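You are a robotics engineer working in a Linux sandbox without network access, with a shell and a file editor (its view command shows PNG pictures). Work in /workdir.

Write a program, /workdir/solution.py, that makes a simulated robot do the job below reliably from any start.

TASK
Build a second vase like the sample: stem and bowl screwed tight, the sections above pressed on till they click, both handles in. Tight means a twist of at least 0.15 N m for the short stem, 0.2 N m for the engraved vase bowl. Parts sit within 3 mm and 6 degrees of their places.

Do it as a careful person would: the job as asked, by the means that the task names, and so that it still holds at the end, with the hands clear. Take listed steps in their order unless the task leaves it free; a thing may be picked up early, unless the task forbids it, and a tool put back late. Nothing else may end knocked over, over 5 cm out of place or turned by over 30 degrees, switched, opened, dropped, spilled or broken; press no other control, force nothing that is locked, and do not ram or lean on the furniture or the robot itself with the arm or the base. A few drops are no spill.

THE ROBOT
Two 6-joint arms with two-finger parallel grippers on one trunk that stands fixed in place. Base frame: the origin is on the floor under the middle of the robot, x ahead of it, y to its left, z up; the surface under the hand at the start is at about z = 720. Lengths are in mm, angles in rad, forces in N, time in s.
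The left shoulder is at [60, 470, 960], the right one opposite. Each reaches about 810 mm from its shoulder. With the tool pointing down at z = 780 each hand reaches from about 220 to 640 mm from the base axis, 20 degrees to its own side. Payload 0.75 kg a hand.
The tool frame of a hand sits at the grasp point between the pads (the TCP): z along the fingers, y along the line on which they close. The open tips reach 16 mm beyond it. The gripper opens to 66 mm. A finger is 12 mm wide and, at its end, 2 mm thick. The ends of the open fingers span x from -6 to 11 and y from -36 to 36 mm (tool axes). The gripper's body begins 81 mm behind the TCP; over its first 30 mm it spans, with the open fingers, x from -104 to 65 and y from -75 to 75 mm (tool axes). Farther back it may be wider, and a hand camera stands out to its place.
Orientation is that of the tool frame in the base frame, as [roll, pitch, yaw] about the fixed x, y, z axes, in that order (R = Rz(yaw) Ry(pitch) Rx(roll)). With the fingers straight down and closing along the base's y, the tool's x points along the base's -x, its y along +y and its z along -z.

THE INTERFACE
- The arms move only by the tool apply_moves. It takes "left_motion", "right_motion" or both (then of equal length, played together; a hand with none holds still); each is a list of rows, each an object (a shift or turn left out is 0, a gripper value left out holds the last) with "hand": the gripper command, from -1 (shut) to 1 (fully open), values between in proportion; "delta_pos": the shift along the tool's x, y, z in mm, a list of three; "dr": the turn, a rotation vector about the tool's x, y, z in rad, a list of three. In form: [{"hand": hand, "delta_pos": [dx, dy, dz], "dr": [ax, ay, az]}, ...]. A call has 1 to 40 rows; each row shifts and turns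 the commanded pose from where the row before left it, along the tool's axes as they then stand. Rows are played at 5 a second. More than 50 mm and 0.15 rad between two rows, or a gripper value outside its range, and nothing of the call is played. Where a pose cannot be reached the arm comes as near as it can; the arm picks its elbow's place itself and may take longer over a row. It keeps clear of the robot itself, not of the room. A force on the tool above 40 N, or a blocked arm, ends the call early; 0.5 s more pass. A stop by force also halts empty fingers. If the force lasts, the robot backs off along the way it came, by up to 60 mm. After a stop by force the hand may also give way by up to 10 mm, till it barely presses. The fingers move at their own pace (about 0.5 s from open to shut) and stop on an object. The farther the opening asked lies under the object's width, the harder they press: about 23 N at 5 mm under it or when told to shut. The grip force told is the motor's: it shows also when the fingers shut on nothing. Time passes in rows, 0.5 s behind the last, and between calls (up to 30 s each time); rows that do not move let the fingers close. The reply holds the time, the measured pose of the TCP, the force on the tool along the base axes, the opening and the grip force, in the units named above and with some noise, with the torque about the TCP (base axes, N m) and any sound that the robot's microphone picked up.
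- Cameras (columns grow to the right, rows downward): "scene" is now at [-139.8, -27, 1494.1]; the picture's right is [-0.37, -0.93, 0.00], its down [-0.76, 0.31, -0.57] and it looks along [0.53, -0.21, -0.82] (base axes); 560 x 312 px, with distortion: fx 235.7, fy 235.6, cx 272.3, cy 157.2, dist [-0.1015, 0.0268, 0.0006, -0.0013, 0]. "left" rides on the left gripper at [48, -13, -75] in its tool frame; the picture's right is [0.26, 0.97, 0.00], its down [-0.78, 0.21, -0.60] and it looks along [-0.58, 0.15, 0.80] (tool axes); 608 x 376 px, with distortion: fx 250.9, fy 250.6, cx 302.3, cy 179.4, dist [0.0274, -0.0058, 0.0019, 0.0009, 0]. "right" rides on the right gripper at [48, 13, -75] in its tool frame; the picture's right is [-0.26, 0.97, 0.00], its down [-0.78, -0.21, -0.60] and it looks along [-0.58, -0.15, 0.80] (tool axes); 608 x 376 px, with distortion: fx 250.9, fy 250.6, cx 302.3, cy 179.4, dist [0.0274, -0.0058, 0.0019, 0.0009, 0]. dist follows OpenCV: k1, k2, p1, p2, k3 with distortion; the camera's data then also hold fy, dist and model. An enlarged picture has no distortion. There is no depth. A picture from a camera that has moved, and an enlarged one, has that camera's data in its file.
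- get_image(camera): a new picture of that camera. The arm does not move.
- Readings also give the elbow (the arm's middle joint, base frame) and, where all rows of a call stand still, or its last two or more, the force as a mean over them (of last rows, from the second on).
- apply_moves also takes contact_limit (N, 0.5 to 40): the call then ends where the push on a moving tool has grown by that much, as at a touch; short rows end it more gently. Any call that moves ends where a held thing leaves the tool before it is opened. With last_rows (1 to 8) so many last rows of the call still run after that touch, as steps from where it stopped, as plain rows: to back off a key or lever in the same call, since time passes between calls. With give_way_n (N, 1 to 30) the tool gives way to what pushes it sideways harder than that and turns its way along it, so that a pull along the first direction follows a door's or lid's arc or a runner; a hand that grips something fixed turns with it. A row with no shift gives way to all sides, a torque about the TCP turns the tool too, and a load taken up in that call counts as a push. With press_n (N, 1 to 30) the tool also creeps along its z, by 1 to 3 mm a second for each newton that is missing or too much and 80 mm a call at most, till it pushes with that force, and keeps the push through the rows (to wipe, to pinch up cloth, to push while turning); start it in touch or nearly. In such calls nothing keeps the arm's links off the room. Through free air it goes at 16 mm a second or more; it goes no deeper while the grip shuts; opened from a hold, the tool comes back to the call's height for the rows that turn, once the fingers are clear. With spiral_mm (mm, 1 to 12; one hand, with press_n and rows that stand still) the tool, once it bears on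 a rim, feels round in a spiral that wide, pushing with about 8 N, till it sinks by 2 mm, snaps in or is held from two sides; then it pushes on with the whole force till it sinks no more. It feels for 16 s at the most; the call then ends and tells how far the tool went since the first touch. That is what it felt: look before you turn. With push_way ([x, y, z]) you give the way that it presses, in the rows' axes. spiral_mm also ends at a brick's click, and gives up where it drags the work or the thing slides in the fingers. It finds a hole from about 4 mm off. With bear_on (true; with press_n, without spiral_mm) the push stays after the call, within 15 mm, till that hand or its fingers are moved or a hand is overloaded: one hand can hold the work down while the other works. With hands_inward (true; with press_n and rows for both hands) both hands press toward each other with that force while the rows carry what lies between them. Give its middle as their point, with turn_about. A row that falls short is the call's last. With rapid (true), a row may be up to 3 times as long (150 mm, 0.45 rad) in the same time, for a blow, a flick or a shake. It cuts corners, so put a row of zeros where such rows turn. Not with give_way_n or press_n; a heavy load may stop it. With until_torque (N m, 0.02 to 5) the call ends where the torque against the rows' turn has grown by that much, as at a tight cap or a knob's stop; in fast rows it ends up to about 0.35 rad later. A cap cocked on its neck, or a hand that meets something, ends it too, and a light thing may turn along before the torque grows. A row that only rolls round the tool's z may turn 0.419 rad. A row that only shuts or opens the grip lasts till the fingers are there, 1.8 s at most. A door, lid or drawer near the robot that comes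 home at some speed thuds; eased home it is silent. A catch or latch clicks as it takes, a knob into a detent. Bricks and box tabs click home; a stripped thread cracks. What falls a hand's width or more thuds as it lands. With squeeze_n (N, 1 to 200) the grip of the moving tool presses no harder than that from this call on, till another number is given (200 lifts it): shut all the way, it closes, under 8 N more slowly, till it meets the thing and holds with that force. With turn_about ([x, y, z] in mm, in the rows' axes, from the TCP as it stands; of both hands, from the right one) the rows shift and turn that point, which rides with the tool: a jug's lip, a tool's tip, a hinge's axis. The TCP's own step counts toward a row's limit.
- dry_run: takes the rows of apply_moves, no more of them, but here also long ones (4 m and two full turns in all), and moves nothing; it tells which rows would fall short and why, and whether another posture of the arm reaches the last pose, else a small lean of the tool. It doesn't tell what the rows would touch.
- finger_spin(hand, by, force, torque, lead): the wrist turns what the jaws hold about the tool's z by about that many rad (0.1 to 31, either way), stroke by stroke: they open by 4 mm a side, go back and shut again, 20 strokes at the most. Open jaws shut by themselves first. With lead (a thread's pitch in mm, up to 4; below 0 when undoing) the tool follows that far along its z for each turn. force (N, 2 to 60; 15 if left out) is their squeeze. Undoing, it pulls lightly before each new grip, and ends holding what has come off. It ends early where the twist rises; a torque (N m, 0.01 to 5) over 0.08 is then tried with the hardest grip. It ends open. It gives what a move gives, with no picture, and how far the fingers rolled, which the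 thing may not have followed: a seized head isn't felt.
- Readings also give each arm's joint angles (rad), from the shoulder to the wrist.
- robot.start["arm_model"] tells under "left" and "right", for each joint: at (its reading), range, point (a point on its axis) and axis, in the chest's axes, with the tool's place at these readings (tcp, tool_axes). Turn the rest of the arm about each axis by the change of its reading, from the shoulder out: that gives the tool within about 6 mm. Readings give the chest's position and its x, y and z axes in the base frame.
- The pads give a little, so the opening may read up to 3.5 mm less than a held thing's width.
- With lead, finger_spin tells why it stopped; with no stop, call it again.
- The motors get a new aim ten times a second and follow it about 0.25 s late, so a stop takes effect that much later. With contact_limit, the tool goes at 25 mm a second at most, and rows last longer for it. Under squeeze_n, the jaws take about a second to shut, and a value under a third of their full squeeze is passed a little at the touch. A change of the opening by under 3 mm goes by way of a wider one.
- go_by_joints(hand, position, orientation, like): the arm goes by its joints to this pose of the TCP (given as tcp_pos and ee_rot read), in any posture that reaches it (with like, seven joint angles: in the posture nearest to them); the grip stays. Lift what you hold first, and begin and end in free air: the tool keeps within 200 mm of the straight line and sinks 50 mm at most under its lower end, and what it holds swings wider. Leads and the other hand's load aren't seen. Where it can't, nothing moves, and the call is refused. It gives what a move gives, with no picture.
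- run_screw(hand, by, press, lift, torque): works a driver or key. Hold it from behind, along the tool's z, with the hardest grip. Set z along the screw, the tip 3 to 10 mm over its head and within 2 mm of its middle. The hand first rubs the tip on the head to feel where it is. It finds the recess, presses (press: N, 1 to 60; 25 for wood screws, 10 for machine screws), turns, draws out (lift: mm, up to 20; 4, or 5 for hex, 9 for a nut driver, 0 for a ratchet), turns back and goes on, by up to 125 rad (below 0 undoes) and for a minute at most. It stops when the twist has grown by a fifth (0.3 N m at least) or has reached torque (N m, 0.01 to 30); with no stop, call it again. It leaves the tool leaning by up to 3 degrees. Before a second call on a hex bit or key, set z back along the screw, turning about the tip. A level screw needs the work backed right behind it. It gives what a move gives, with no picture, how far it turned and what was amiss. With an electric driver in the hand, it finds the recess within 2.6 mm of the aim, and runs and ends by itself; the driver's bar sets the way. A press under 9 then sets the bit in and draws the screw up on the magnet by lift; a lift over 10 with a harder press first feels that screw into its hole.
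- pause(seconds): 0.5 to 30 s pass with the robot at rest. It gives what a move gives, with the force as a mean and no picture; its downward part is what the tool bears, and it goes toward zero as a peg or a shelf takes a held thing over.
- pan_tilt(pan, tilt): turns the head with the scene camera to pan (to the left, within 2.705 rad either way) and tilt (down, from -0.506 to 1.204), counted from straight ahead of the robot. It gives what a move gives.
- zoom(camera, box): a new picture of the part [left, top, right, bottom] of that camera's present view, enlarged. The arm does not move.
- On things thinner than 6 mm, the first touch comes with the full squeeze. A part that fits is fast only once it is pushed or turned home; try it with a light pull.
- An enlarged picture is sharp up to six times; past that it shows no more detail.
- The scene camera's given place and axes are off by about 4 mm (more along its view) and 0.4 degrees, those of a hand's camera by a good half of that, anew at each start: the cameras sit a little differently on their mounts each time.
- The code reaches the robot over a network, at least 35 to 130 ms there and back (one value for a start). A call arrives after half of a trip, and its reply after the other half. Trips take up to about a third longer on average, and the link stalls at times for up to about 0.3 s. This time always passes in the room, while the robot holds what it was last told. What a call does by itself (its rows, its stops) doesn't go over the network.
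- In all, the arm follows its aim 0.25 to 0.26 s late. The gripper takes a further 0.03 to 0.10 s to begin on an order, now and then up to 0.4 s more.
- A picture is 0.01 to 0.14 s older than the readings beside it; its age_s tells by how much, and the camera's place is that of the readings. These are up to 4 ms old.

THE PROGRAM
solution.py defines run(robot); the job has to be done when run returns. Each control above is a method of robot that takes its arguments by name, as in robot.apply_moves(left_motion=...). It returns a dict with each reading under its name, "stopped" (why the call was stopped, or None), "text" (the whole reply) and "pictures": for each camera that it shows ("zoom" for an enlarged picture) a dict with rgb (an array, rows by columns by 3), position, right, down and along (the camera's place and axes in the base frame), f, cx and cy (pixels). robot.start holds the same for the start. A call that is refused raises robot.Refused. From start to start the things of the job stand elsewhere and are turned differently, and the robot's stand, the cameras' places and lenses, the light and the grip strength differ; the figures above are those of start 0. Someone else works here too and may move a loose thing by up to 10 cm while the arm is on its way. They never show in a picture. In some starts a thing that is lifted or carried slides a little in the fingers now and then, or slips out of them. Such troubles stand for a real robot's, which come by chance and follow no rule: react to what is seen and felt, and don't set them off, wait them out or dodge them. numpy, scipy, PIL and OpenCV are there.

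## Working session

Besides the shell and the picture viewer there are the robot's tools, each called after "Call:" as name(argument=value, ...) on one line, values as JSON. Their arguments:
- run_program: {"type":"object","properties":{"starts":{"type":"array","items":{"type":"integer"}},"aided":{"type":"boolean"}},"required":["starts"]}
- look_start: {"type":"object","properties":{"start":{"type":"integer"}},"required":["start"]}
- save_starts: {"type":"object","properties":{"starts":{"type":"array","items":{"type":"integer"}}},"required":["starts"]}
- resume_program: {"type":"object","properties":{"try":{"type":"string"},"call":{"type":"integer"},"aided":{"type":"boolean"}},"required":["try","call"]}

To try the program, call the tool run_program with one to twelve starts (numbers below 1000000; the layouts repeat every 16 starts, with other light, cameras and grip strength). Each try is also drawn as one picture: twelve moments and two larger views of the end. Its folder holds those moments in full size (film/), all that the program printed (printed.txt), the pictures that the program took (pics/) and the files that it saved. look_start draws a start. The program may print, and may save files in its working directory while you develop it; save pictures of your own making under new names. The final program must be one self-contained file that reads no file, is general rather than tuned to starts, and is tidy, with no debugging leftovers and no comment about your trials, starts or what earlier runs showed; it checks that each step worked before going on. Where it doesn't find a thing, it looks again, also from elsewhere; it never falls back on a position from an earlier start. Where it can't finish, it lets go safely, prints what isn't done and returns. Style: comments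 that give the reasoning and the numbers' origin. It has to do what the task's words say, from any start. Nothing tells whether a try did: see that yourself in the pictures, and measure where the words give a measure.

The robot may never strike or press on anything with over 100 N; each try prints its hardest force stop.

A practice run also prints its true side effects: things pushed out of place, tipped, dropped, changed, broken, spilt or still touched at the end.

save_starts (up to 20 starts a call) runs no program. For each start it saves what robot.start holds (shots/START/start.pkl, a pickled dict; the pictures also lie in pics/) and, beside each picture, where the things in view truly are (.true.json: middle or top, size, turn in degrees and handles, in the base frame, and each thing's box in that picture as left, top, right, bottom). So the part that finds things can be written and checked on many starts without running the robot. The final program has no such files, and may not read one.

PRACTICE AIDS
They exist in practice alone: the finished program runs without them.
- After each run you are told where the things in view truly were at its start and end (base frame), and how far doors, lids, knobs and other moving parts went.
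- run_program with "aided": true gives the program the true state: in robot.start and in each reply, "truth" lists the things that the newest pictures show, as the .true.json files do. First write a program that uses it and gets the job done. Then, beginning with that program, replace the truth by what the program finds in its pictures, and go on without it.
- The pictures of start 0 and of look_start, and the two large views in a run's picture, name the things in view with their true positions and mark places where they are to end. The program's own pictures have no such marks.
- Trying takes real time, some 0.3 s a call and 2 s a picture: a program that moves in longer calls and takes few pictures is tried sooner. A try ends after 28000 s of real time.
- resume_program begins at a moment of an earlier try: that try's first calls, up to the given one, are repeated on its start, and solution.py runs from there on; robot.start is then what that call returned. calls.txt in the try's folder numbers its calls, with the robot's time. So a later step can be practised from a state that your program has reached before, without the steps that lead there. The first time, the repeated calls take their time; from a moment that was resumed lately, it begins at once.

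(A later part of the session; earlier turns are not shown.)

```bash
cd /workdir/dev; export OMP_NUM_THREADS=1 OPENBLAS_NUM_THREADS=1; ./build.sh dev/wrap.py dev/drops.py; (timeout 500 python3 t28.py 1 0 3 5 > /tmp/a.txt 2>&1 &  timeout 500 python3 t28.py 2 8 12 15 > /tmp/b.txt 2>&1; wait); cat /tmp/a.txt /tmp/b.txt; cat t32.py t33.py pic.py
```

```text
2704 solution.py
bowl tilt 136 L0 [606. -43.] near collar 26 !![no hand gets at the bowl make_room<retrieve<fetch] FAILED | 1s
band tilt 90 L0 [462. 119.] near foot 2 !![no hand gets at the band make_room<retrieve<fetch] FAILED | 1s
collar tilt 180 L0 [452. 107.] near foot 6 !![no hand gets at the collar make_room<retrieve<fetch] FAILED | 3s
failed 3 of 30
knop tilt 100 L8 [400. 151.] near foot 5 !![no hand gets at the knop make_room<retrieve<fetch] FAILED | 1s
handle tilt 55 L15 [273. -44.] near foot 15 turn2.2 handle:r-1.19/4.6 meet4.0 !![the left arm cannot reach its place reach<go<come_over] FAILED | 5s
failed 2 of 30
import sys; sys.argv=['x','031_start12','11']
exec(open('/workdir/dev/pic.py').read())
job.things.pop('knop'); others=job.scenery()
for ks in ([521,522,523,524,525,526],[528],[530]):
    vs=[view(k) for k in ks]
    c=sorted(candidates(vs,KIT['knop'],job.standing(),job.searched,True),key=lambda m:-m[0])
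    print(ks,[tell(*x) for x in c[:6]])
    for j,(m,th) in enumerate(c[:3]):
        v=best_view(vs,th,others); cv2.imwrite('/tmp/ov/%d_%d.jpg'%(ks[0],j),overlay(v,th.bodies(),tell(m,th)))
import sys; sys.argv=['x','031_start15','13']
exec(open('/workdir/dev/pic.py').read())
blk=job.things['block']; print(blk.place, blk.pose[:3,0])
T=[t for t in R[661][2]['truth'] if 'handle' in t['name']]; print([(t['centre'],t['yaw'],t['tilt']) for t in T])
blk.pieces=[blk.pieces[0]]+[p for p in blk.pieces[1:] if any(norm((blk.pose@p[1])[:2,3]-t['centre'][:2])<15 and t['tilt']<10 and t['name']!='handle block' for t in T)]
others=job.scenery()
for ks in ([657,658,659,660,661,662],[665],[667]):
    vs=[view(k) for k in ks]
    c=sorted(candidates(vs,[(HANDLE,np.eye(4))],job.standing(),job.searched,True),key=lambda m:-m[0])
    print(ks,[tell(*x) for x in c[:4]])
for k in (659,661,665,667,670,672): cv2.imwrite('/tmp/ov/%d.jpg'%k,overlay(view(k),[],str(k)))
# helpers to rebuild recorded views: exec this after setting sys.argv=['x',RUN,STEP]
exec(open('/workdir/dev/replay.py').read().replace("if __name__=='__main__': go()",""))
n,state=D['states'][int(sys.argv[2])]; job=CUR[0]=thaw(Fake(n),state); OUT=os.environ.get('OV','/tmp/ov'); shutil.rmtree(OUT,ignore_errors=True); os.makedirs(OUT)
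R={r[0]:r for r in D['replies']}
def view(k):
    r=R[k][2]; name,p=list(r['pictures'].items())[0]; p={**p,'rgb':cv2.imdecode(p['rgb'],1)}
    last=[x for x in D['replies'] if x[0]<=k and not isinstance(x[2],str) and 'left_tcp_pos' in x[2]][-1][2]
    cam='scene' if p['position'][2]>1400 else min(job.arms,key=lambda h:norm(np.array(last[h+'_tcp_pos'])-p['position']))
    v=View(p,None,job.greys[cam]); v.index=k
    if cam=='scene': v.pose=job.head_error@v.pose
    else:
        arm=job.arms[cam]; arm.take(last); v.pose=arm.tool@arm.mount; v.fingers=[Body(fingers(arm.gap),inverse(arm.mount))]
    return v
def tell(m,th): return '%.2f %s tilt %d head %d'%(m,th.middle.round().tolist(),round(math.degrees(math.acos(min(th.pose[2,2],1)))),round(math.degrees(heading(th.pose[:3,2]))))
```

```bash
cd /workdir/dev; export OMP_NUM_THREADS=1 OPENBLAS_NUM_THREADS=1; sed -i 's/job.searched,True)/job.searched,True,False)/' t32.py t33.py; (timeout 250 python3 t32.py > /tmp/a.txt 2>&1 &  timeout 250 python3 t33.py > /tmp/b.txt 2>&1; wait); cat /tmp/a.txt /tmp/b.txt
```

```text
[521, 522, 523, 524, 525, 526] ['0.66 [336.0, 210.0, 734.0] tilt 0 head 28', '0.64 [336.0, 209.0, 734.0] tilt 105 head 9', '0.64 [335.0, 211.0, 733.0] tilt 120 head 65', '0.57 [331.0, 208.0, 736.0] tilt 69 head -175', '0.57 [330.0, 208.0, 734.0] tilt 94 head -170', '0.57 [335.0, 207.0, 733.0] tilt 133 head -17']
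[528] ['0.67 [336.0, 211.0, 730.0] tilt 123 head 57', '0.65 [335.0, 207.0, 730.0] tilt 132 head -71', '0.64 [334.0, 209.0, 735.0] tilt 1 head 87', '0.63 [334.0, 205.0, 734.0] tilt 77 head -92', '0.61 [334.0, 212.0, 730.0] tilt 127 head 87', '0.60 [337.0, 210.0, 730.0] tilt 126 head 11']
[530] ['0.77 [334.0, 209.0, 736.0] tilt 0 head 86', '0.72 [336.0, 212.0, 731.0] tilt 120 head 52', '0.66 [333.0, 212.0, 731.0] tilt 122 head 106', '0.66 [337.0, 210.0, 730.0] tilt 127 head 17', '0.58 [332.0, 211.0, 731.0] tilt 122 head 149', '0.55 [336.0, 208.0, 731.0] tilt 130 head -29']
[ 277.   -169.93  720.32] [1.   0.06 0.  ]
[([309.0, -129.0, 725.0], 86.0, 91), ([252.0, -178.0, 773.0], -87.0, 1)]
[657, 658, 659, 660, 661, 662] ['0.44 [310.0, -138.0, 725.0] tilt 95 head 171', '0.42 [299.0, -135.0, 736.0] tilt 76 head 174', '0.25 [283.0, -141.0, 725.0] tilt 91 head 19', '0.23 [300.0, -135.0, 745.0] tilt 124 head -172']
[665] ['0.52 [310.0, -134.0, 735.0] tilt 73 head 171', '0.41 [311.0, -133.0, 747.0] tilt 63 head 172', '0.40 [292.0, -129.0, 735.0] tilt 106 head -41', '0.34 [291.0, -104.0, 735.0] tilt 70 head 140']
[667] ['0.40 [308.0, -136.0, 725.0] tilt 95 head 173', '0.38 [310.0, -140.0, 735.0] tilt 69 head -174', '0.36 [308.0, -140.0, 735.0] tilt 114 head 172', '0.35 [307.0, -143.0, 744.0] tilt 123 head 168']
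```

Call:
run_program(starts=[0,3,8,12,33,36,38,39,41,42,45,46], aided=true)

```text
start 0: the program ran to its end; ended at 1828 s after 722 calls; force stops 0; side effects: none; picture: runs/032_start0/film.png
truly, at the start (base frame, mm): vase foot middle [467.0, -12.0, 741.0], turned -84.0 degrees; black foot bead middle [481.0, 95.0, 725.0], turned 109.0 degrees; scroll handle middle [519.0, -257.0, 773.0], turned -98.0 degrees; scroll handle middle [464.0, -249.0, 773.0], turned -98.0 degrees; short stem middle [477.0, -99.0, 740.0], turned 179.0 degrees; engraved vase bowl middle [626.0, -154.0, 748.0], turned -176.0 degrees; copper band middle [375.0, 28.0, 731.0], turned 85.0 degrees; lugged shoulder middle [562.0, 83.0, 745.0], turned 176.0 degrees; copper collar middle [543.0, 6.0, 730.0], turned 76.0 degrees; black neck middle [503.0, 227.0, 741.0], turned 90.0 degrees; round knop middle [406.0, -152.0, 734.0], turned 1.0 degrees; fluted mouth middle [548.0, 166.0, 743.0], turned -94.0 degrees; handle block middle [493.0, -246.0, 732.0], turned -8.0 degrees; sample vase middle [605.0, -315.0, 864.0], turned -90.0 degrees; sample sign middle [525.0, -335.0, 733.0], turned -90.0 degrees
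truly, at the end (base frame, mm): 
117 add ('stem',) Trouble: dropped on purpose
205 add ('stem',) Trouble: something is in the way of the left hand
443 add ('band',) Trouble: dropped on purpose
Trouble: cannot find: band
Trouble: cannot find: band
Trouble: cannot find: band
Trouble: cannot find: band
Trouble: cannot find: band
Trouble: cannot find: band
701 add ('band',) Trouble: the pictures do not show the vase and its part where they should be
707 add ('band',) Trouble: the pictures do not show the vase and its part where they should be
Not done: put on the band; put on the shoulder; put on the collar; put on the neck; put on the knop; put on the mouth; put in the first handle; put in the second handle; put the block back; check the vase
 722 1828 END real 2250 cpu 182

start 3: the program ran to its end; ended at 2050 s after 620 calls; force stops 0; side effects: tv bowl on the floor; picture: runs/032_start3/film.png
truly, at the start (base frame, mm): vase foot middle [514.0, 129.0, 741.0], turned -98.0 degrees; black foot bead middle [309.0, 87.0, 725.0], turned -171.0 degrees; scroll handle middle [357.0, -76.0, 773.0], turned -113.0 degrees; scroll handle middle [306.0, -54.0, 773.0], turned -113.0 degrees; short stem middle [265.0, 186.0, 740.0], turned -132.0 degrees; engraved vase bowl middle [326.0, -204.0, 748.0], turned -176.0 degrees; copper band middle [424.0, 104.0, 731.0], turned -172.0 degrees; lugged shoulder middle [387.0, 238.0, 745.0], turned 10.0 degrees; copper collar middle [516.0, 311.0, 730.0], turned 99.0 degrees; black neck middle [512.0, 57.0, 741.0], turned -65.0 degrees; round knop middle [437.0, 35.0, 734.0], turned -18.0 degrees; fluted mouth middle [357.0, 367.0, 743.0], turned -163.0 degrees; handle block middle [334.0, -59.0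, 732.0], turned -23.0 degrees; sample vase middle [505.0, -165.0, 864.0], turned -90.0 degrees; spanner middle [620.0, 250.0, 725.0], turned -85.0 degrees; sample sign middle [425.0, -185.0, 733.0], turned -90.0 degrees
truly, at the end (base frame, mm): vase foot middle [288.0, 103.0, 741.0], turned 171.0 degrees; black foot bead middle [288.0, 103.0, 747.0], turned 118.0 degrees; scroll handle middle [357.0, -76.0, 773.0], turned -113.0 degrees; scroll handle middle [306.0, -54.0, 773.0], turned -113.0 degrees; short stem middle [288.0, 103.0, 772.0], turned 124.0 degrees; copper band middle [424.0, 104.0, 731.0], turned -172.0 degrees; lugged shoulder middle [387.0, 238.0, 745.0], turned 10.0 degrees; copper collar middle [516.0, 311.0, 730.0], turned 99.0 degrees; black neck middle [512.0, 57.0, 741.0], turned -65.0 degrees; round knop middle [437.0, 35.0, 734.0], turned -18.0 degrees; fluted mouth middle [357.0, 367.0, 743.0], turned -163.0 degrees
246 add ('bowl',) Trouble: dropped on purpose
Trouble: cannot find: bowl
Trouble: cannot find: bowl
Trouble: cannot find: bowl
Trouble: cannot find: bowl
Trouble: cannot find: bowl
Trouble: cannot find: bowl
Trouble: cannot find: bowl
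Trouble: cannot find: bowl
Not done: put on the bowl; screw the bowl tight; put on the band; put on the shoulder; put on the collar; put on the neck; put on the knop; put on the mouth; put in the first handle; put in the second handle; put the block back; check the vase
 620 2050 END real 2443 cpu 372

start 8: the program ran to its end; ended at 2453 s after 983 calls; force stops 0; side effects: none; picture: runs/032_start8/film.png
truly, at the start (base frame, mm): vase foot middle [487.0, 88.0, 741.0], turned 175.0 degrees; black foot bead middle [445.0, -11.0, 725.0], turned 63.0 degrees; scroll handle middle [400.0, -97.0, 773.0], turned -89.0 degrees; scroll handle middle [344.0, -99.0, 773.0], turned -89.0 degrees; short stem middle [318.0, 49.0, 740.0], turned 122.0 degrees; engraved vase bowl middle [580.0, 238.0, 748.0], turned 124.0 degrees; copper band middle [377.0, 254.0, 731.0], turned -149.0 degrees; lugged shoulder middle [464.0, 341.0, 745.0], turned 2.0 degrees; copper collar middle [507.0, 253.0, 730.0], turned 3.0 degrees; black neck middle [558.0, 313.0, 741.0], turned -14.0 degrees; round knop middle [412.0, 135.0, 734.0], turned -158.0 degrees; fluted mouth middle [447.0, 442.0, 743.0], turned -94.0 degrees; handle block middle [372.0, -91.0, 732.0], turned 1.0 degrees; sample vase middle [555.0, -165.0, 864.0], turned -90.0 degrees; spanner middle [670.0, 250.0, 725.0], turned -85.0 degrees; sample sign middle [475.0, -185.0, 733.0], turned -90.0 degrees
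truly, at the end (base frame, mm): vase foot middle [344.0, 97.0, 741.0], turned 146.0 degrees; black foot bead middle [344.0, 97.0, 747.0], turned 9.0 degrees; scroll handle middle [335.0, -16.0, 725.0], turned 42.0 degrees; scroll handle middle [343.0, -99.0, 773.0], turned -89.0 degrees; short stem middle [344.0, 97.0, 772.0], turned 106.0 degrees; engraved vase bowl middle [344.0, 97.0, 810.0], turned 123.0 degrees; copper band middle [344.0, 97.0, 843.0], turned -102.0 degrees; lugged shoulder middle [344.0, 97.0, 873.0], turned -49.0 degrees; copper collar middle [344.0, 97.0, 902.0], turned 47.0 degrees; black neck middle [344.0, 97.0, 927.0], turned 17.0 degrees; round knop middle [344.0, 97.0, 956.0], turned -173.0 degrees; fluted mouth middle [344.0, 97.0, 986.0], turned -93.0 degrees
52 prepare () Trouble: something is in the way of the left hand
273 add ('bowl',) Trouble: the bowl is not where it was
458 add ('shoulder',) Trouble: dropped on purpose
695 add_handle (1,) Trouble: dropped on purpose
738 add_handle (1,) Trouble: something is in the way of the right hand
763 add_handle (1,) Trouble: something is in the way of the right hand
793 add_handle (1,) Trouble: something is in the way of the right hand
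819 add_handle (1,) Trouble: something is in the way of the right hand
852 add_handle (1,) Trouble: something is in the way of the right hand
899 add_handle (1,) Trouble: something is in the way of the left hand
948 add_handle (1,) Trouble: something is in the way of the right hand
980 add_handle (1,) Trouble: something is in the way of the right hand
Not done: put in the first handle; put in the second handle; put the block back; check the vase
 983 2453 END real 3297 cpu 718

start 12: the program ran to its end; ended at 2042 s after 996 calls; force stops 0; side effects: none; picture: runs/032_start12/film.png
truly, at the start (base frame, mm): vase foot middle [374.0, 132.0, 741.0], turned 11.0 degrees; black foot bead middle [288.0, 150.0, 725.0], turned 17.0 degrees; scroll handle middle [358.0, -103.0, 773.0], turned -107.0 degrees; scroll handle middle [304.0, -86.0, 773.0], turned -107.0 degrees; short stem middle [445.0, 243.0, 740.0], turned 109.0 degrees; engraved vase bowl middle [510.0, 185.0, 748.0], turned 2.0 degrees; copper band middle [306.0, 284.0, 731.0], turned -141.0 degrees; lugged shoulder middle [460.0, 442.0, 745.0], turned -176.0 degrees; copper collar middle [536.0, 301.0, 730.0], turned -131.0 degrees; black neck middle [325.0, 466.0, 741.0], turned -164.0 degrees; round knop middle [436.0, 354.0, 734.0], turned 30.0 degrees; fluted mouth middle [309.0, 371.0, 743.0], turned -94.0 degrees; handle block middle [333.0, -88.0, 732.0], turned -17.0 degrees; sample vase middle [505.0, -115.0, 864.0], turned -90.0 degrees; sample sign middle [425.0, -135.0, 733.0], turned -90.0 degrees; spanner middle [620.0, 300.0, 725.0], turned -85.0 degrees
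truly, at the end (base frame, mm): vase foot middle [322.0, 98.0, 741.0], turned 60.0 degrees; black foot bead middle [322.0, 97.0, 747.0], turned 63.0 degrees; scroll handle middle [336.0, 134.0, 905.0], turned 69.0 degrees; scroll handle middle [308.0, 62.0, 905.0], turned -111.0 degrees; short stem middle [322.0, 98.0, 772.0], turned 122.0 degrees; engraved vase bowl middle [322.0, 98.0, 810.0], turned 116.0 degrees; copper band middle [322.0, 98.0, 843.0], turned 35.0 degrees; lugged shoulder middle [322.0, 98.0, 873.0], turned -111.0 degrees; copper collar middle [322.0, 98.0, 902.0], turned 15.0 degrees; black neck middle [322.0, 98.0, 927.0], turned 112.0 degrees; round knop middle [322.0, 98.0, 956.0], turned -173.0 degrees; fluted mouth middle [322.0, 98.0, 986.0], turned 158.0 degrees
62 add ('bead',) Trouble: the bead is not where it was
456 add ('neck',) Trouble: dropped on purpose
501 add ('neck',) Trouble: the fingers stopped at 35 mm instead of 23
520 add ('neck',) Trouble: the fingers stopped at 35 mm instead of 23
Trouble: the fingers stopped at 35 mm instead of 23
558 add ('neck',) Trouble: the fingers stopped at 37 mm instead of 23
578 add ('neck',) Trouble: the fingers stopped at 36 mm instead of 23
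Trouble: the fingers stopped at 36 mm instead of 23
618 add ('neck',) Trouble: the fingers stopped at 35 mm instead of 23
684 add ('knop',) Trouble: dropped on purpose
750 add ('mouth',) Trouble: dropped on purpose
The vase is built.
 996 2041 END real 2759 cpu 205

start 33: the program ran to its end; ended at 1795 s after 915 calls; force stops 0; side effects: none; picture: runs/032_start33/film.png
truly, at the start (base frame, mm): vase foot middle [375.0, -125.0, 741.0], turned 25.0 degrees; black foot bead middle [597.0, -67.0, 725.0], turned -107.0 degrees; scroll handle middle [436.0, -258.0, 773.0], turned -94.0 degrees; scroll handle middle [380.0, -254.0, 773.0], turned -94.0 degrees; short stem middle [462.0, 48.0, 740.0], turned -71.0 degrees; engraved vase bowl middle [562.0, -201.0, 748.0], turned 84.0 degrees; copper band middle [386.0, 24.0, 731.0], turned -52.0 degrees; lugged shoulder middle [405.0, 253.0, 745.0], turned 40.0 degrees; copper collar middle [531.0, 121.0, 730.0], turned 89.0 degrees; black neck middle [438.0, 173.0, 741.0], turned -13.0 degrees; round knop middle [358.0, -329.0, 734.0], turned -109.0 degrees; fluted mouth middle [481.0, -71.0, 743.0], turned 156.0 degrees; sample vase middle [555.0, -315.0, 864.0], turned -90.0 degrees; handle block middle [409.0, -249.0, 732.0], turned -4.0 degrees; sample sign middle [475.0, -335.0, 733.0], turned -90.0 degrees
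truly, at the end (base frame, mm): vase foot middle [375.0, 115.0, 741.0], turned -121.0 degrees; black foot bead middle [375.0, 114.0, 747.0], turned -58.0 degrees; scroll handle middle [391.0, 150.0, 905.0], turned 65.0 degrees; scroll handle middle [358.0, 80.0, 905.0], turned -115.0 degrees; short stem middle [375.0, 115.0, 772.0], turned -25.0 degrees; engraved vase bowl middle [375.0, 115.0, 810.0], turned -57.0 degrees; copper band middle [375.0, 115.0, 843.0], turned 47.0 degrees; lugged shoulder middle [375.0, 115.0, 873.0], turned -115.0 degrees; copper collar middle [375.0, 115.0, 902.0], turned -96.0 degrees; black neck middle [375.0, 115.0, 927.0], turned -152.0 degrees; round knop middle [375.0, 115.0, 956.0], turned 8.0 degrees; fluted mouth middle [375.0, 115.0, 986.0], turned 64.0 degrees; sample vase middle [555.0, -315.0, 864.0], turned -90.0 degrees; sample sign middle [475.0, -335.0, 733.0], turned -90.0 degrees
529 add ('collar',) Trouble: the hand does not come to rest over the collar
547 add ('collar',) Trouble: something is in the way of the left hand
569 add ('collar',) Trouble: something is in the way of the left hand
The vase is built.
 915 1795 END real 2312 cpu 109

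start 36: the program ran to its end; ended at 1712 s after 475 calls; force stops 0; side effects: none; picture: runs/032_start36/film.png
truly, at the start (base frame, mm): vase foot middle [542.0, -60.0, 741.0], turned -98.0 degrees; black foot bead middle [369.0, -150.0, 725.0], turned 7.0 degrees; scroll handle middle [412.0, -259.0, 773.0], turned -68.0 degrees; scroll handle middle [360.0, -280.0, 773.0], turned -68.0 degrees; short stem middle [472.0, 12.0, 740.0], turned 69.0 degrees; engraved vase bowl middle [523.0, -163.0, 748.0], turned -157.0 degrees; copper band middle [460.0, 148.0, 731.0], turned -164.0 degrees; lugged shoulder middle [564.0, 64.0, 745.0], turned 175.0 degrees; copper collar middle [583.0, 152.0, 730.0], turned -131.0 degrees; black neck middle [342.0, 173.0, 741.0], turned 10.0 degrees; round knop middle [444.0, -106.0, 734.0], turned 89.0 degrees; fluted mouth middle [423.0, 284.0, 743.0], turned 82.0 degrees; sample vase middle [555.0, -315.0, 864.0], turned -90.0 degrees; handle block middle [383.0, -263.0, 732.0], turned 22.0 degrees; sample sign middle [475.0, -335.0, 733.0], turned -90.0 degrees; spanner middle [670.0, 100.0, 725.0], turned -85.0 degrees
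truly, at the end (base frame, mm): vase foot middle [490.0, -56.0, 736.0], turned 136.0 degrees; black foot bead middle [369.0, -150.0, 725.0], turned 7.0 degrees; scroll handle middle [412.0, -259.0, 773.0], turned -68.0 degrees; scroll handle middle [360.0, -280.0, 773.0], turned -68.0 degrees; short stem middle [472.0, 12.0, 740.0], turned 69.0 degrees; engraved vase bowl middle [523.0, -163.0, 748.0], turned -157.0 degrees; copper band middle [460.0, 148.0, 731.0], turned -164.0 degrees; lugged shoulder middle [564.0, 64.0, 745.0], turned 175.0 degrees; copper collar middle [583.0, 152.0, 730.0], turned -131.0 degrees; black neck middle [342.0, 173.0, 741.0], turned 10.0 degrees; round knop middle [444.0, -106.0, 734.0], turned 89.0 degrees; fluted mouth middle [423.0, 284.0, 743.0], turned 82.0 degrees; sample vase middle [555.0, -315.0, 864.0], turned -90.0 degrees; handle block middle [383.0, -263.0, 732.0], turned 22.0 degrees; sample sign middle [475.0, -335.0, 733.0], turned -90.0 degrees
52 prepare () Trouble: the right arm stopped: stopped in row 19 (right hand): the held thing left the tool; the commanded pose is now the measured one
Trouble: cannot find: foot
Trouble: cannot find: foot
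Trouble: cannot find: foot
Trouble: cannot find: foot
Trouble: cannot find: foot
Trouble: cannot find: foot
Trouble: cannot find: foot
Trouble: cannot find: foot
Not done: prepare the site; put on the bead; put on the stem; screw the stem tight; put on the bowl; screw the bowl tight; put on the band; put on the shoulder; put on the collar; put on the neck; put on the knop; put on the mouth; put in the first handle; put in the second handle; put the block back; check the vase
 475 1712 END real 1796 cpu 101

start 38: the program ran to its end; ended at 1743 s after 862 calls; force stops 0; side effects: none; picture: runs/032_start38/film.png
truly, at the start (base frame, mm): vase foot middle [422.0, -29.0, 741.0], turned -85.0 degrees; black foot bead middle [399.0, -195.0, 725.0], turned -94.0 degrees; scroll handle middle [322.0, -221.0, 773.0], turned -76.0 degrees; scroll handle middle [267.0, -235.0, 773.0], turned -76.0 degrees; short stem middle [283.0, 6.0, 740.0], turned -4.0 degrees; engraved vase bowl middle [420.0, -127.0, 748.0], turned 86.0 degrees; copper band middle [312.0, -127.0, 731.0], turned 6.0 degrees; lugged shoulder middle [381.0, 164.0, 745.0], turned 25.0 degrees; copper collar middle [319.0, -50.0, 730.0], turned 99.0 degrees; black neck middle [389.0, 39.0, 741.0], turned -113.0 degrees; round knop middle [224.0, -67.0, 734.0], turned -141.0 degrees; fluted mouth middle [276.0, 149.0, 743.0], turned 166.0 degrees; sample vase middle [455.0, -315.0, 864.0], turned -90.0 degrees; handle block middle [293.0, -221.0, 732.0], turned 14.0 degrees; sample sign middle [375.0, -335.0, 733.0], turned -90.0 degrees; hammer middle [610.0, -180.0, 736.0], turned -82.0 degrees
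truly, at the end (base frame, mm): vase foot middle [280.0, 125.0, 741.0], turned -39.0 degrees; black foot bead middle [281.0, 126.0, 747.0], turned 130.0 degrees; scroll handle middle [274.0, 87.0, 905.0], turned -99.0 degrees; scroll handle middle [286.0, 164.0, 905.0], turned 81.0 degrees; short stem middle [280.0, 125.0, 772.0], turned -9.0 degrees; engraved vase bowl middle [280.0, 125.0, 810.0], turned -155.0 degrees; copper band middle [280.0, 125.0, 843.0], turned -173.0 degrees; lugged shoulder middle [280.0, 125.0, 873.0], turned 81.0 degrees; copper collar middle [280.0, 125.0, 902.0], turned -65.0 degrees; black neck middle [280.0, 125.0, 927.0], turned 68.0 degrees; round knop middle [280.0, 125.0, 956.0], turned -110.0 degrees; fluted mouth middle [280.0, 125.0, 986.0], turned -98.0 degrees; sample vase middle [455.0, -315.0, 864.0], turned -90.0 degrees; sample sign middle [375.0, -335.0, 733.0], turned -90.0 degrees; empty sachet middle [512.0, 552.0, 721.0], its own corners [[512.0, 591.0, 722.0], [504.0, 510.0, 721.0], [549.0, 560.0, 720.0], [549.0, 560.0, 720.0]], 100% lying open
257 add ('bowl',) Trouble: the right arm stopped: stopped in row 5 (right hand): the held thing left the tool; the commanded pose is now the measured one
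484 add ('collar',) Trouble: something is in the way of the left hand
572 add ('knop',) Trouble: the knop is not where it was
706 add_handle (1,) Trouble: something is in the way of the right hand
721 add_handle (1,) Trouble: something is in the way of the right hand
The vase is built.
 862 1743 END real 2310 cpu 133

start 39: the program ran to its end; ended at 1338 s after 707 calls; force stops 0; side effects: none; picture: runs/032_start39/film.png
truly, at the start (base frame, mm): vase foot middle [397.0, 107.0, 741.0], turned 58.0 degrees; black foot bead middle [490.0, 86.0, 725.0], turned 131.0 degrees; scroll handle middle [345.0, -68.0, 773.0], turned -101.0 degrees; scroll handle middle [290.0, -58.0, 773.0], turned -101.0 degrees; short stem middle [263.0, 46.0, 740.0], turned -37.0 degrees; engraved vase bowl middle [465.0, -10.0, 748.0], turned -42.0 degrees; copper band middle [279.0, 235.0, 731.0], turned 143.0 degrees; lugged shoulder middle [382.0, 458.0, 745.0], turned 88.0 degrees; copper collar middle [330.0, 356.0, 730.0], turned 100.0 degrees; black neck middle [425.0, 195.0, 741.0], turned -110.0 degrees; round knop middle [286.0, 106.0, 734.0], turned -37.0 degrees; fluted mouth middle [414.0, 284.0, 743.0], turned 3.0 degrees; sample vase middle [455.0, -165.0, 864.0], turned -90.0 degrees; handle block middle [319.0, -56.0, 732.0], turned -11.0 degrees; sample sign middle [375.0, -185.0, 733.0], turned -90.0 degrees; spanner middle [570.0, 250.0, 725.0], turned -85.0 degrees
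truly, at the end (base frame, mm): vase foot middle [357.0, 106.0, 741.0], turned 117.0 degrees; black foot bead middle [357.0, 106.0, 747.0], turned -163.0 degrees; scroll handle middle [373.0, 142.0, 905.0], turned 65.0 degrees; scroll handle middle [340.0, 71.0, 905.0], turned -115.0 degrees; short stem middle [357.0, 106.0, 772.0], turned -6.0 degrees; engraved vase bowl middle [357.0, 106.0, 810.0], turned 92.0 degrees; copper band middle [357.0, 106.0, 843.0], turned -41.0 degrees; lugged shoulder middle [357.0, 106.0, 873.0], turned -115.0 degrees; copper collar middle [357.0, 106.0, 902.0], turned -115.0 degrees; black neck middle [357.0, 106.0, 927.0], turned 8.0 degrees; round knop middle [357.0, 106.0, 956.0], turned 93.0 degrees; fluted mouth middle [357.0, 106.0, 986.0], turned 155.0 degrees
The vase is built.
 707 1338 END real 1884 cpu 106

start 41: the program ran to its end; ended at 1472 s after 784 calls; force stops 0; side effects: none; picture: runs/032_start41/film.png
truly, at the start (base frame, mm): vase foot middle [492.0, -8.0, 741.0], turned -171.0 degrees; black foot bead middle [347.0, 34.0, 725.0], turned -19.0 degrees; scroll handle middle [406.0, -139.0, 773.0], turned -76.0 degrees; scroll handle middle [351.0, -153.0, 773.0], turned -76.0 degrees; short stem middle [338.0, 100.0, 740.0], turned 7.0 degrees; engraved vase bowl middle [581.0, -91.0, 748.0], turned -170.0 degrees; copper band middle [562.0, 97.0, 731.0], turned -146.0 degrees; lugged shoulder middle [462.0, 230.0, 745.0], turned 137.0 degrees; copper collar middle [395.0, 110.0, 730.0], turned 171.0 degrees; black neck middle [508.0, 368.0, 741.0], turned 54.0 degrees; round knop middle [405.0, 52.0, 734.0], turned 80.0 degrees; fluted mouth middle [401.0, 331.0, 743.0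], turned 122.0 degrees; handle block middle [377.0, -140.0, 732.0], turned 14.0 degrees; sample vase middle [555.0, -215.0, 864.0], turned -90.0 degrees; sample sign middle [475.0, -235.0, 733.0], turned -90.0 degrees; spanner middle [670.0, 200.0, 725.0], turned -85.0 degrees
truly, at the end (base frame, mm): vase foot middle [368.0, 115.0, 741.0], turned -135.0 degrees; black foot bead middle [368.0, 115.0, 747.0], turned 30.0 degrees; scroll handle middle [380.0, 152.0, 905.0], turned 72.0 degrees; scroll handle middle [356.0, 78.0, 905.0], turned -108.0 degrees; short stem middle [368.0, 115.0, 772.0], turned -9.0 degrees; engraved vase bowl middle [368.0, 115.0, 810.0], turned 12.0 degrees; copper band middle [368.0, 115.0, 843.0], turned 45.0 degrees; lugged shoulder middle [368.0, 115.0, 873.0], turned -108.0 degrees; copper collar middle [368.0, 115.0, 902.0], turned 17.0 degrees; black neck middle [368.0, 115.0, 927.0], turned -157.0 degrees; round knop middle [368.0, 115.0, 956.0], turned -118.0 degrees; fluted mouth middle [368.0, 115.0, 986.0], turned -63.0 degrees
The vase is built.
 784 1472 END real 2069 cpu 105

start 42: the program ran to its end; ended at 1571 s after 909 calls; force stops 0; side effects: none; picture: runs/032_start42/film.png
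truly, at the start (base frame, mm): vase foot middle [437.0, 90.0, 741.0], turned 53.0 degrees; black foot bead middle [239.0, 37.0, 725.0], turned 172.0 degrees; scroll handle middle [292.0, -97.0, 773.0], turned -82.0 degrees; scroll handle middle [237.0, -105.0, 773.0], turned -82.0 degrees; short stem middle [401.0, 187.0, 740.0], turned 153.0 degrees; engraved vase bowl middle [407.0, -30.0, 748.0], turned -25.0 degrees; copper band middle [282.0, 256.0, 731.0], turned 8.0 degrees; lugged shoulder middle [462.0, 316.0, 745.0], turned 24.0 degrees; copper collar middle [328.0, 141.0, 730.0], turned 117.0 degrees; black neck middle [253.0, 186.0, 741.0], turned -65.0 degrees; round knop middle [305.0, 52.0, 734.0], turned -128.0 degrees; fluted mouth middle [365.0, 432.0, 743.0], turned -55.0 degrees; sample vase middle [455.0, -165.0, 864.0], turned -90.0 degrees; handle block middle [264.0, -94.0, 732.0], turned 8.0 degrees; sample sign middle [375.0, -185.0, 733.0], turned -90.0 degrees; spanner middle [570.0, 250.0, 725.0], turned -85.0 degrees
truly, at the end (base frame, mm): vase foot middle [393.0, 112.0, 741.0], turned -77.0 degrees; black foot bead middle [394.0, 112.0, 747.0], turned -56.0 degrees; scroll handle middle [318.0, 181.0, 725.0], turned 160.0 degrees; scroll handle middle [236.0, -106.0, 773.0], turned -82.0 degrees; short stem middle [393.0, 112.0, 772.0], turned 40.0 degrees; engraved vase bowl middle [393.0, 112.0, 810.0], turned -70.0 degrees; copper band middle [393.0, 112.0, 843.0], turned -44.0 degrees; lugged shoulder middle [393.0, 112.0, 873.0], turned 61.0 degrees; copper collar middle [393.0, 112.0, 902.0], turned 125.0 degrees; black neck middle [393.0, 112.0, 927.0], turned -147.0 degrees; round knop middle [393.0, 112.0, 956.0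], turned -60.0 degrees; fluted mouth middle [393.0, 112.0, 986.0], turned -74.0 degrees
648 add_handle (1,) Trouble: something is in the way of the right hand
666 add_handle (1,) Trouble: something is in the way of the right hand
698 add_handle (1,) Trouble: something is in the way of the right hand
715 add_handle (1,) Trouble: something is in the way of the right hand
740 add_handle (1,) Trouble: something is in the way of the right hand
805 add_handle (1,) Trouble: something is in the way of the right hand
821 add_handle (1,) Trouble: something is in the way of the right hand
846 add_handle (1,) Trouble: something is in the way of the right hand
893 add_handle (1,) Trouble: something is in the way of the right hand
Not done: put in the first handle; put in the second handle; put the block back; check the vase
 909 1571 END real 2345 cpu 120

start 45: the program ran to its end; ended at 1702 s after 908 calls; force stops 0; side effects: none; picture: runs/032_start45/film.png
truly, at the start (base frame, mm): vase foot middle [367.0, -48.0, 741.0], turned -113.0 degrees; black foot bead middle [429.0, 76.0, 725.0], turned 122.0 degrees; scroll handle middle [306.0, -264.0, 773.0], turned -80.0 degrees; scroll handle middle [251.0, -274.0, 773.0], turned -80.0 degrees; short stem middle [456.0, -20.0, 740.0], turned -84.0 degrees; engraved vase bowl middle [331.0, -150.0, 748.0], turned -150.0 degrees; copper band middle [332.0, 89.0, 731.0], turned -20.0 degrees; lugged shoulder middle [281.0, 264.0, 745.0], turned -110.0 degrees; copper collar middle [493.0, 65.0, 730.0], turned 6.0 degrees; black neck middle [387.0, 222.0, 741.0], turned -61.0 degrees; round knop middle [297.0, 169.0, 734.0], turned -2.0 degrees; fluted mouth middle [270.0, -33.0, 743.0], turned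 34.0 degrees; sample vase middle [455.0, -315.0, 864.0], turned -90.0 degrees; spanner middle [570.0, 100.0, 725.0], turned -85.0 degrees; handle block middle [278.0, -262.0, 732.0], turned 10.0 degrees; dot punch middle [714.0, 180.0, 789.0], turned -90.0 degrees
truly, at the end (base frame, mm): vase foot middle [329.0, 74.0, 741.0], turned 102.0 degrees; black foot bead middle [329.0, 74.0, 747.0], turned -41.0 degrees; scroll handle middle [456.0, 106.0, 725.0], turned -36.0 degrees; scroll handle middle [255.0, -273.0, 773.0], turned -80.0 degrees; short stem middle [329.0, 74.0, 772.0], turned 107.0 degrees; engraved vase bowl middle [329.0, 74.0, 810.0], turned 127.0 degrees; copper band middle [329.0, 74.0, 843.0], turned -18.0 degrees; lugged shoulder middle [329.0, 74.0, 873.0], turned -116.0 degrees; copper collar middle [329.0, 74.0, 902.0], turned -6.0 degrees; black neck middle [329.0, 74.0, 927.0], turned -39.0 degrees; round knop middle [329.0, 74.0, 956.0], turned -121.0 degrees; fluted mouth middle [329.0, 74.0, 986.0], turned 19.0 degrees; sample vase middle [455.0, -315.0, 864.0], turned -90.0 degrees; sample sign middle [375.0, -335.0, 733.0], turned -90.0 degrees; handle block middle [281.0, -261.0, 732.0], turned 10.0 degrees; empty sachet middle [512.0, 552.0, 721.0], its own corners [[512.0, 591.0, 722.0], [504.0, 510.0, 721.0], [549.0, 560.0, 720.0], [549.0, 560.0, 720.0]], 100% lying open
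402 add ('shoulder',) Trouble: the left arm stopped: stopped in row 35 (left hand): the held thing left the tool; the commanded pose is now the measured one
592 add ('mouth',) Trouble: the left arm stopped: stopped in row 3 (left hand): the held thing left the tool; the commanded pose is now the measured one
702 add_handle (1,) Trouble: something is in the way of the right hand
727 add_handle (1,) Trouble: something is in the way of the right hand
751 add_handle (1,) Trouble: something is in the way of the right hand
784 add_handle (1,) Trouble: something is in the way of the right hand
834 add_handle (1,) Trouble: the part does not come to rest over its place
858 add_handle (1,) Trouble: something is in the way of the right hand
875 add_handle (1,) Trouble: something is in the way of the right hand
891 add_handle (1,) Trouble: something is in the way of the right hand
893 add_handle (1,) Trouble: the right arm cannot reach its place
Not done: put in the first handle; put in the second handle; put the block back; check the vase
 908 1702 END real 2379 cpu 147

start 46: the program ran to its end; ended at 1426 s after 756 calls; force stops 0; side effects: none; picture: runs/032_start46/film.png
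truly, at the start (base frame, mm): vase foot middle [224.0, 352.0, 741.0], turned -133.0 degrees; black foot bead middle [228.0, 208.0, 725.0], turned -105.0 degrees; scroll handle middle [364.0, -135.0, 773.0], turned -83.0 degrees; scroll handle middle [309.0, -142.0, 773.0], turned -83.0 degrees; short stem middle [405.0, 102.0, 740.0], turned -105.0 degrees; engraved vase bowl middle [429.0, 20.0, 748.0], turned 156.0 degrees; copper band middle [314.0, 214.0, 731.0], turned -174.0 degrees; lugged shoulder middle [259.0, -7.0, 745.0], turned 17.0 degrees; copper collar middle [480.0, 131.0, 730.0], turned -8.0 degrees; black neck middle [353.0, -6.0, 741.0], turned -164.0 degrees; round knop middle [448.0, -168.0, 734.0], turned 113.0 degrees; fluted mouth middle [398.0, 192.0, 743.0], turned -93.0 degrees; handle block middle [336.0, -131.0, 732.0], turned 7.0 degrees; sample vase middle [455.0, -265.0, 864.0], turned -90.0 degrees; spanner middle [570.0, 150.0, 725.0], turned -85.0 degrees; sample sign middle [375.0, -285.0, 733.0], turned -90.0 degrees
truly, at the end (base frame, mm): vase foot middle [300.0, 97.0, 741.0], turned 68.0 degrees; black foot bead middle [299.0, 97.0, 747.0], turned -69.0 degrees; scroll handle middle [293.0, 60.0, 905.0], turned -100.0 degrees; scroll handle middle [307.0, 136.0, 905.0], turned 80.0 degrees; short stem middle [300.0, 97.0, 772.0], turned -70.0 degrees; engraved vase bowl middle [300.0, 97.0, 810.0], turned -62.0 degrees; copper band middle [300.0, 97.0, 843.0], turned 12.0 degrees; lugged shoulder middle [300.0, 97.0, 873.0], turned 80.0 degrees; copper collar middle [300.0, 97.0, 902.0], turned 163.0 degrees; black neck middle [300.0, 97.0, 927.0], turned 37.0 degrees; round knop middle [300.0, 97.0, 956.0], turned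 -106.0 degrees; fluted mouth middle [300.0, 97.0, 986.0], turned 80.0 degrees; sample vase middle [455.0, -265.0, 864.0], turned -90.0 degrees; sample sign middle [375.0, -285.0, 733.0], turned -90.0 degrees; empty sachet middle [511.0, 602.0, 721.0], its own corners [[512.0, 641.0, 722.0], [504.0, 560.0, 721.0], [549.0, 610.0, 720.0], [549.0, 610.0, 720.0]], 100% lying open
The vase is built.
 756 1426 END real 1989 cpu 105
```

```bash
cd /workdir; cp -r src dev/src_v032; awk '/STEP 13/{p=1} p' runs/032_start42/log.txt | cut -c1-220 | head -90
```

```text
 582 1068 STEP 13 put in the first handle real 1658
 582 1068   take handle right lean 0.65 cost 0.9
 584 1076    confirm block True match 0.83 moved [ 4.6 -2.7  0.4] err [-3.2  3.3]
 588 1083       settle 4 calls [0.36 0.29 0.22] [0.3 0.6 0.1] elbow 2.13
 590 1085       lower 15.8 [-0.67 -0.43  0.6 ] F [0.  0.  0.7]
 591 1087       close gap 6.9 of 7.3 hold [44.47 -1.   75.21]
 593 1090       block match 0.89 z 2
 593 1090       block match 0.00 z 26
 594 1099       skim 90 load height 38 max 181 end 181
 598 1119    watch left True moved far 240 slope 0.29
 599 1119       regard 0.94 [-1.53  0.94  0.29] [ 0.9 -3.9 -0.2]
 602 1122     observe first vase 652:0.92 top 0:0.00 fing 0.32 part 256:0.88 slid [ 0.7  0.2 -0. ] vase [-0.6  0.8 -0.5] cam [ 0.7 -1.3  2.7] rel [ -8.82 -18.05] z 166.1 tilt 2.5
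 620 1154       settle 18 calls [-0.24  0.07 -0.33] [0.2 0.3 0.3] elbow 1.21
 622 1154     observe  vase 564:0.92 top 2:0.04 fing 0.34 part 248:0.92 slid [ 0.2 -0.  -0.2] vase [-0.3 -0.7  0. ] cam [ 0.9 -2.   2.9] rel [0.33 0.38] z 158.5 tilt 1.8
 642 1188       settle 20 calls [ 0.14 -0.07 -1.47] [ 0.2  0.2 -0. ] elbow 1.21
 644 1188     observe  vase 577:0.92 top 2:0.04 fing 0.35 part 250:0.92 slid [-0.1  0.  -0. ] vase [-0.3  0.1  0.2] cam [ 0.6 -2.   2.7] rel [0.11 0.08] z 159.5 tilt 1.8
 648 1194       lower 15.2 [0.62 1.26 9.71] F [ 0.3 -0.6  4.5]
 648 1194  TROUBLE something is in the way of the right hand lower < lower < insert < _dropping < add_handle < logged
 648 1194  RECOVER
 650 1197       skim 7 load height 164 max 181 end 181
 651 1199    watch left True stays far 240 slope 0.27
 652 1199       regard 0.98 [ 1.08 -0.47 -0.15] [ 1.4 -0.6  2.1]
 655 1202     observe first vase 617:0.93 top 0:0.00 fing 0.32 part 250:0.89 slid [ 0.2  0.2 -0.8] vase [ 0.3  0.6 -0.3] cam [ 1.  -1.2  2.5] rel [-10.4  -17.78] z 168.1 tilt 0.8
 660 1212       settle 5 calls [ 0.16 -0.21 -1.32] [0.1 0.2 0.2] elbow 1.24
 662 1212     observe  vase 567:0.91 top 3:0.12 fing 0.35 part 245:0.92 slid [ 0.4  0.1 -0.4] vase [-0.3 -0.6  0.3] cam [ 0.8 -1.9  2.8] rel [-0.22  0.31] z 159.2 tilt 1.6
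 666 1218       lower 14.9 [ 0.33  0.85 10.32] F [1.8 0.  5.8]
 666 1218  TROUBLE something is in the way of the right hand lower < lower < insert < _dropping < add_handle < logged
 666 1218  RECOVER
 668 1222       skim 8 load height 164 max 181 end 181
 669 1224    watch left True stays far 240 slope 0.27
 670 1224       regard 0.98 [ 0.65 -0.82  0.62] [ 0.8 -0.3  0.2]
 673 1226     observe first vase 592:0.91 top 0:0.00 fing 0.31 part 248:0.92 slid [ 0.1  0.6 -1. ] vase [ 0.5  0.5 -0.3] cam [ 1.1 -1.3  2.5] rel [-10.54 -17.32] z 168.5 tilt 0.7
 692 1258       settle 19 calls [ 0.1   0.2  -1.38] [ 0.  -0.  -0.1] elbow 1.27
 694 1258     observe  vase 566:0.92 top 4:0.16 fing 0.38 part 244:0.92 slid [ 0.4  0.1 -0.7] vase [-0.6 -0.7  0.5] cam [ 0.8 -2.2  3. ] rel [-0.08 -0.13] z 159.3 tilt 1.6
 698 1264       lower 15.0 [ 0.4   1.39 10.28] F [-0.7 -1.5  4.3]
 698 1264  TROUBLE something is in the way of the right hand lower < lower < insert < _dropping < add_handle < logged
 698 1264  RECOVER
 700 1267       skim 7 load height 165 max 181 end 181
 701 1269    watch left True stays far 240 slope 0.27
 702 1269       regard 0.96 [ 0.48 -0.39  0.81] [ 0.5 -0.8  0.2]
 705 1272     observe first vase 573:0.93 top 0:0.00 fing 0.30 part 247:0.93 slid [-0.2  0.2 -0.8] vase [ 0.7  1.  -0.4] cam [ 1.3 -1.1  2.6] rel [-10.3 -17.2] z 169.6 tilt 0.5
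 710 1279       settle 5 calls [0.11 0.05 0.87] [ 0.1  0.  -0.1] elbow 1.29
 712 1279     observe  vase 546:0.93 top 4:0.16 fing 0.38 part 246:0.92 slid [ 0.5  0.1 -0.8] vase [-0.8 -1.   0.3] cam [ 0.7 -2.1  2.9] rel [0.09 0.16] z 157.3 tilt 1.5
 715 1284       lower 13.0 [ 0.26  0.84 10.33] F [-0.7 -0.9  4.7]
 715 1284  TROUBLE something is in the way of the right hand lower < lower < insert < _dropping < add_handle < logged
 715 1284  RECOVER
 717 1288       skim 7 load height 165 max 181 end 181
 718 1290    watch left True stays far 240 slope 0.27
 719 1290       regard 0.89 [ 0.16 -0.25  0.42] [ 0.5 -1.1  0.3]
 722 1292     observe first vase 572:0.93 top 0:0.00 fing 0.30 part 245:0.89 slid [-0.1  0.2  0.1] vase [ 0.8  1.  -0.4] cam [ 1.3 -1.2  2.5] rel [-10.76 -15.97] z 167.9 tilt 0.8
 725 1298       settle 3 calls [-0.08  0.11 -1.74] [0.1 0.1 0.1] elbow 1.30
 727 1298     observe  vase 555:0.92 top 5:0.20 fing 0.34 part 240:0.93 slid [ 0.5  0.  -0.8] vase [-0.9 -0.7  0.6] cam [ 0.6 -2.   3.1] rel [ 0.47 -0.15] z 159.6 tilt 1.7
 734 1308       settle 7 calls [-0.08 -0.12 -1.74] [ 0.1 -0.   0.2] elbow 1.29
 736 1308     observe  vase 556:0.91 top 6:0.24 fing 0.38 part 240:0.93 slid [-0.1  0.  -0.1] vase [-0.1 -0.1 -0.2] cam [ 0.4 -2.1  3. ] rel [0.13 0.23] z 160.2 tilt 1.8
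 740 1314       lower 15.9 [ 0.18  0.21 10.28] F [-1.7 -1.7  4.6]
 740 1314  TROUBLE something is in the way of the right hand lower < lower < insert < _dropping < add_handle < logged
 740 1314  RECOVER
 742 1318       skim 7 load height 164 max 181 end 181
 743 1320    watch left True stays far 240 slope 0.27
 744 1320       regard 0.94 [ 0.17 -0.78  0.34] [ 0.7 -0.9 -0.1]
 747 1322     observe first vase 573:0.92 top 0:0.00 fing 0.31 part 229:0.89 slid [-0.4  0.3  0.2] vase [ 0.9  0.8 -0.5] cam [ 1.3 -1.2  2.5] rel [-10.33 -15.89] z 169.1 tilt 1.0
 761 1343       settle 14 calls [0.19 0.19 0.07] [ 0.   0.2 -0.1] elbow 1.31
 763 1343     observe  vase 544:0.91 top 4:0.16 fing 0.37 part 242:0.91 slid [ 0.6  0.4 -0.8] vase [-0.5 -1.1  0.5] cam [ 0.9 -2.4  2.9] rel [-0.55  0.26] z 157.8 tilt 1.8
 787 1382       settle 24 calls [ 1.51 -0.27  1.  ] [-0.2 -0.2 -0.1] elbow 1.32
 789 1382     observe  vase 547:0.93 top 4:0.16 fing 0.39 part 244:0.89 slid [-0.1  0.2  0.2] vase [-0.1  0.   0.3] cam [ 0.9 -2.4  3.3] rel [-1.45  0.58] z 156.8 tilt 2.0
 799 1398       settle 10 calls [-0.07  0.14 -0.54] [-0.   0.2  0.2] elbow 1.31
 801 1398     observe  vase 550:0.92 top 5:0.20 fing 0.38 part 240:0.91 slid [ 0.   0.  -0.1] vase [-0.1  0.2 -0.2] cam [ 0.7 -2.2  3.1] rel [ 0.16 -0.35] z 158.9 tilt 1.9
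 805 1405       lower 14.6 [ 0.42  1.98 10.37] F [-0.9 -1.9  4.6]
 805 1405  TROUBLE something is in the way of the right hand lower < lower < insert < _dropping < add_handle < logged
 805 1405  RECOVER
 807 1408       skim 8 load height 164 max 181 end 181
 808 1410    watch left True stays far 240 slope 0.27
 809 1410       regard 0.89 [ 1.41 -0.58 -2.31] [ 0.5  1.5 -0.4]
 812 1412     observe first vase 563:0.92 top 1:0.00 fing 0.34 part 238:0.90 slid [-0.9  0.5  1.6] vase [0.5 0.7 0. ] cam [ 1.  -1.6  3.2] rel [ -9.63 -13.59] z 167.5 tilt 2.5
 816 1419       settle 4 calls [ 0.17 -0.04 -0.06] [ 0.3 -0.2  0.2] elbow 1.31
 818 1419     observe  vase 545:0.91 top 6:0.24 fing 0.33 part 238:0.93 slid [ 0.5  0.  -0.2] vase [-0.4 -0.4 -0. ] cam [ 0.7 -2.1  3.1] rel [-0.03  0.06] z 158.1 tilt 1.3
 821 1424       lower 13.8 [ 0.71  2.16 11.25] F [0.  0.6 4.3]
 821 1424  TROUBLE something is in the way of the right hand lower < lower < insert < _dropping < add_handle < logged
 821 1424  RECOVER
 823 1428       skim 7 load height 163 max 181 end 181
 824 1430    watch left True stays far 240 slope 0.27
 825 1430       regard 0.89 [-1.43 -0.3   1.47] [ 0.3 -2.7 -0.1]
 828 1432     observe first vase 575:0.92 top 0:0.00 fing 0.30 part 240:0.91 slid [ 0.8  0.4 -0.6] vase [ 0.6  0.8 -0.7] cam [ 1.2 -1.2  2.5] rel [-11.06 -17.28] z 168.3 tilt 1.0
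 837 1446       settle 9 calls [-0.27  0.16 -0.99] [ 0.1  0.1 -0.1] elbow 1.32
 839 1446     observe  vase 546:0.92 top 6:0.24 fing 0.37 part 236:0.90 slid [ 0.6 -0.  -0.8] vase [-1.  -0.8  0.6] cam [ 0.4 -2.1  3.1] rel [ 0.69 -0.24] z 158.8 tilt 1.6
 841 1449       settle 2 calls [-0.23 -0.08  0.55] [0.5 0.4 0.1] elbow 1.32
 843 1449     observe  vase 543:0.91 top 6:0.24 fing 0.40 part 239:0.90 slid [-0.   0.1 -0. ] vase [ 0.5 -0.1 -0.1] cam [ 0.9 -2.3  3. ] rel [-0.32  0.24] z 157.7 tilt 1.6
 846 1454       lower 13.4 [ 0.13  1.   10.7 ] F [ 0.1 -1.   4.4]
 846 1454  TROUBLE something is in the way of the right hand lower < lower < insert < _dropping < add_handle < logged
 846 1454  RECOVER
```

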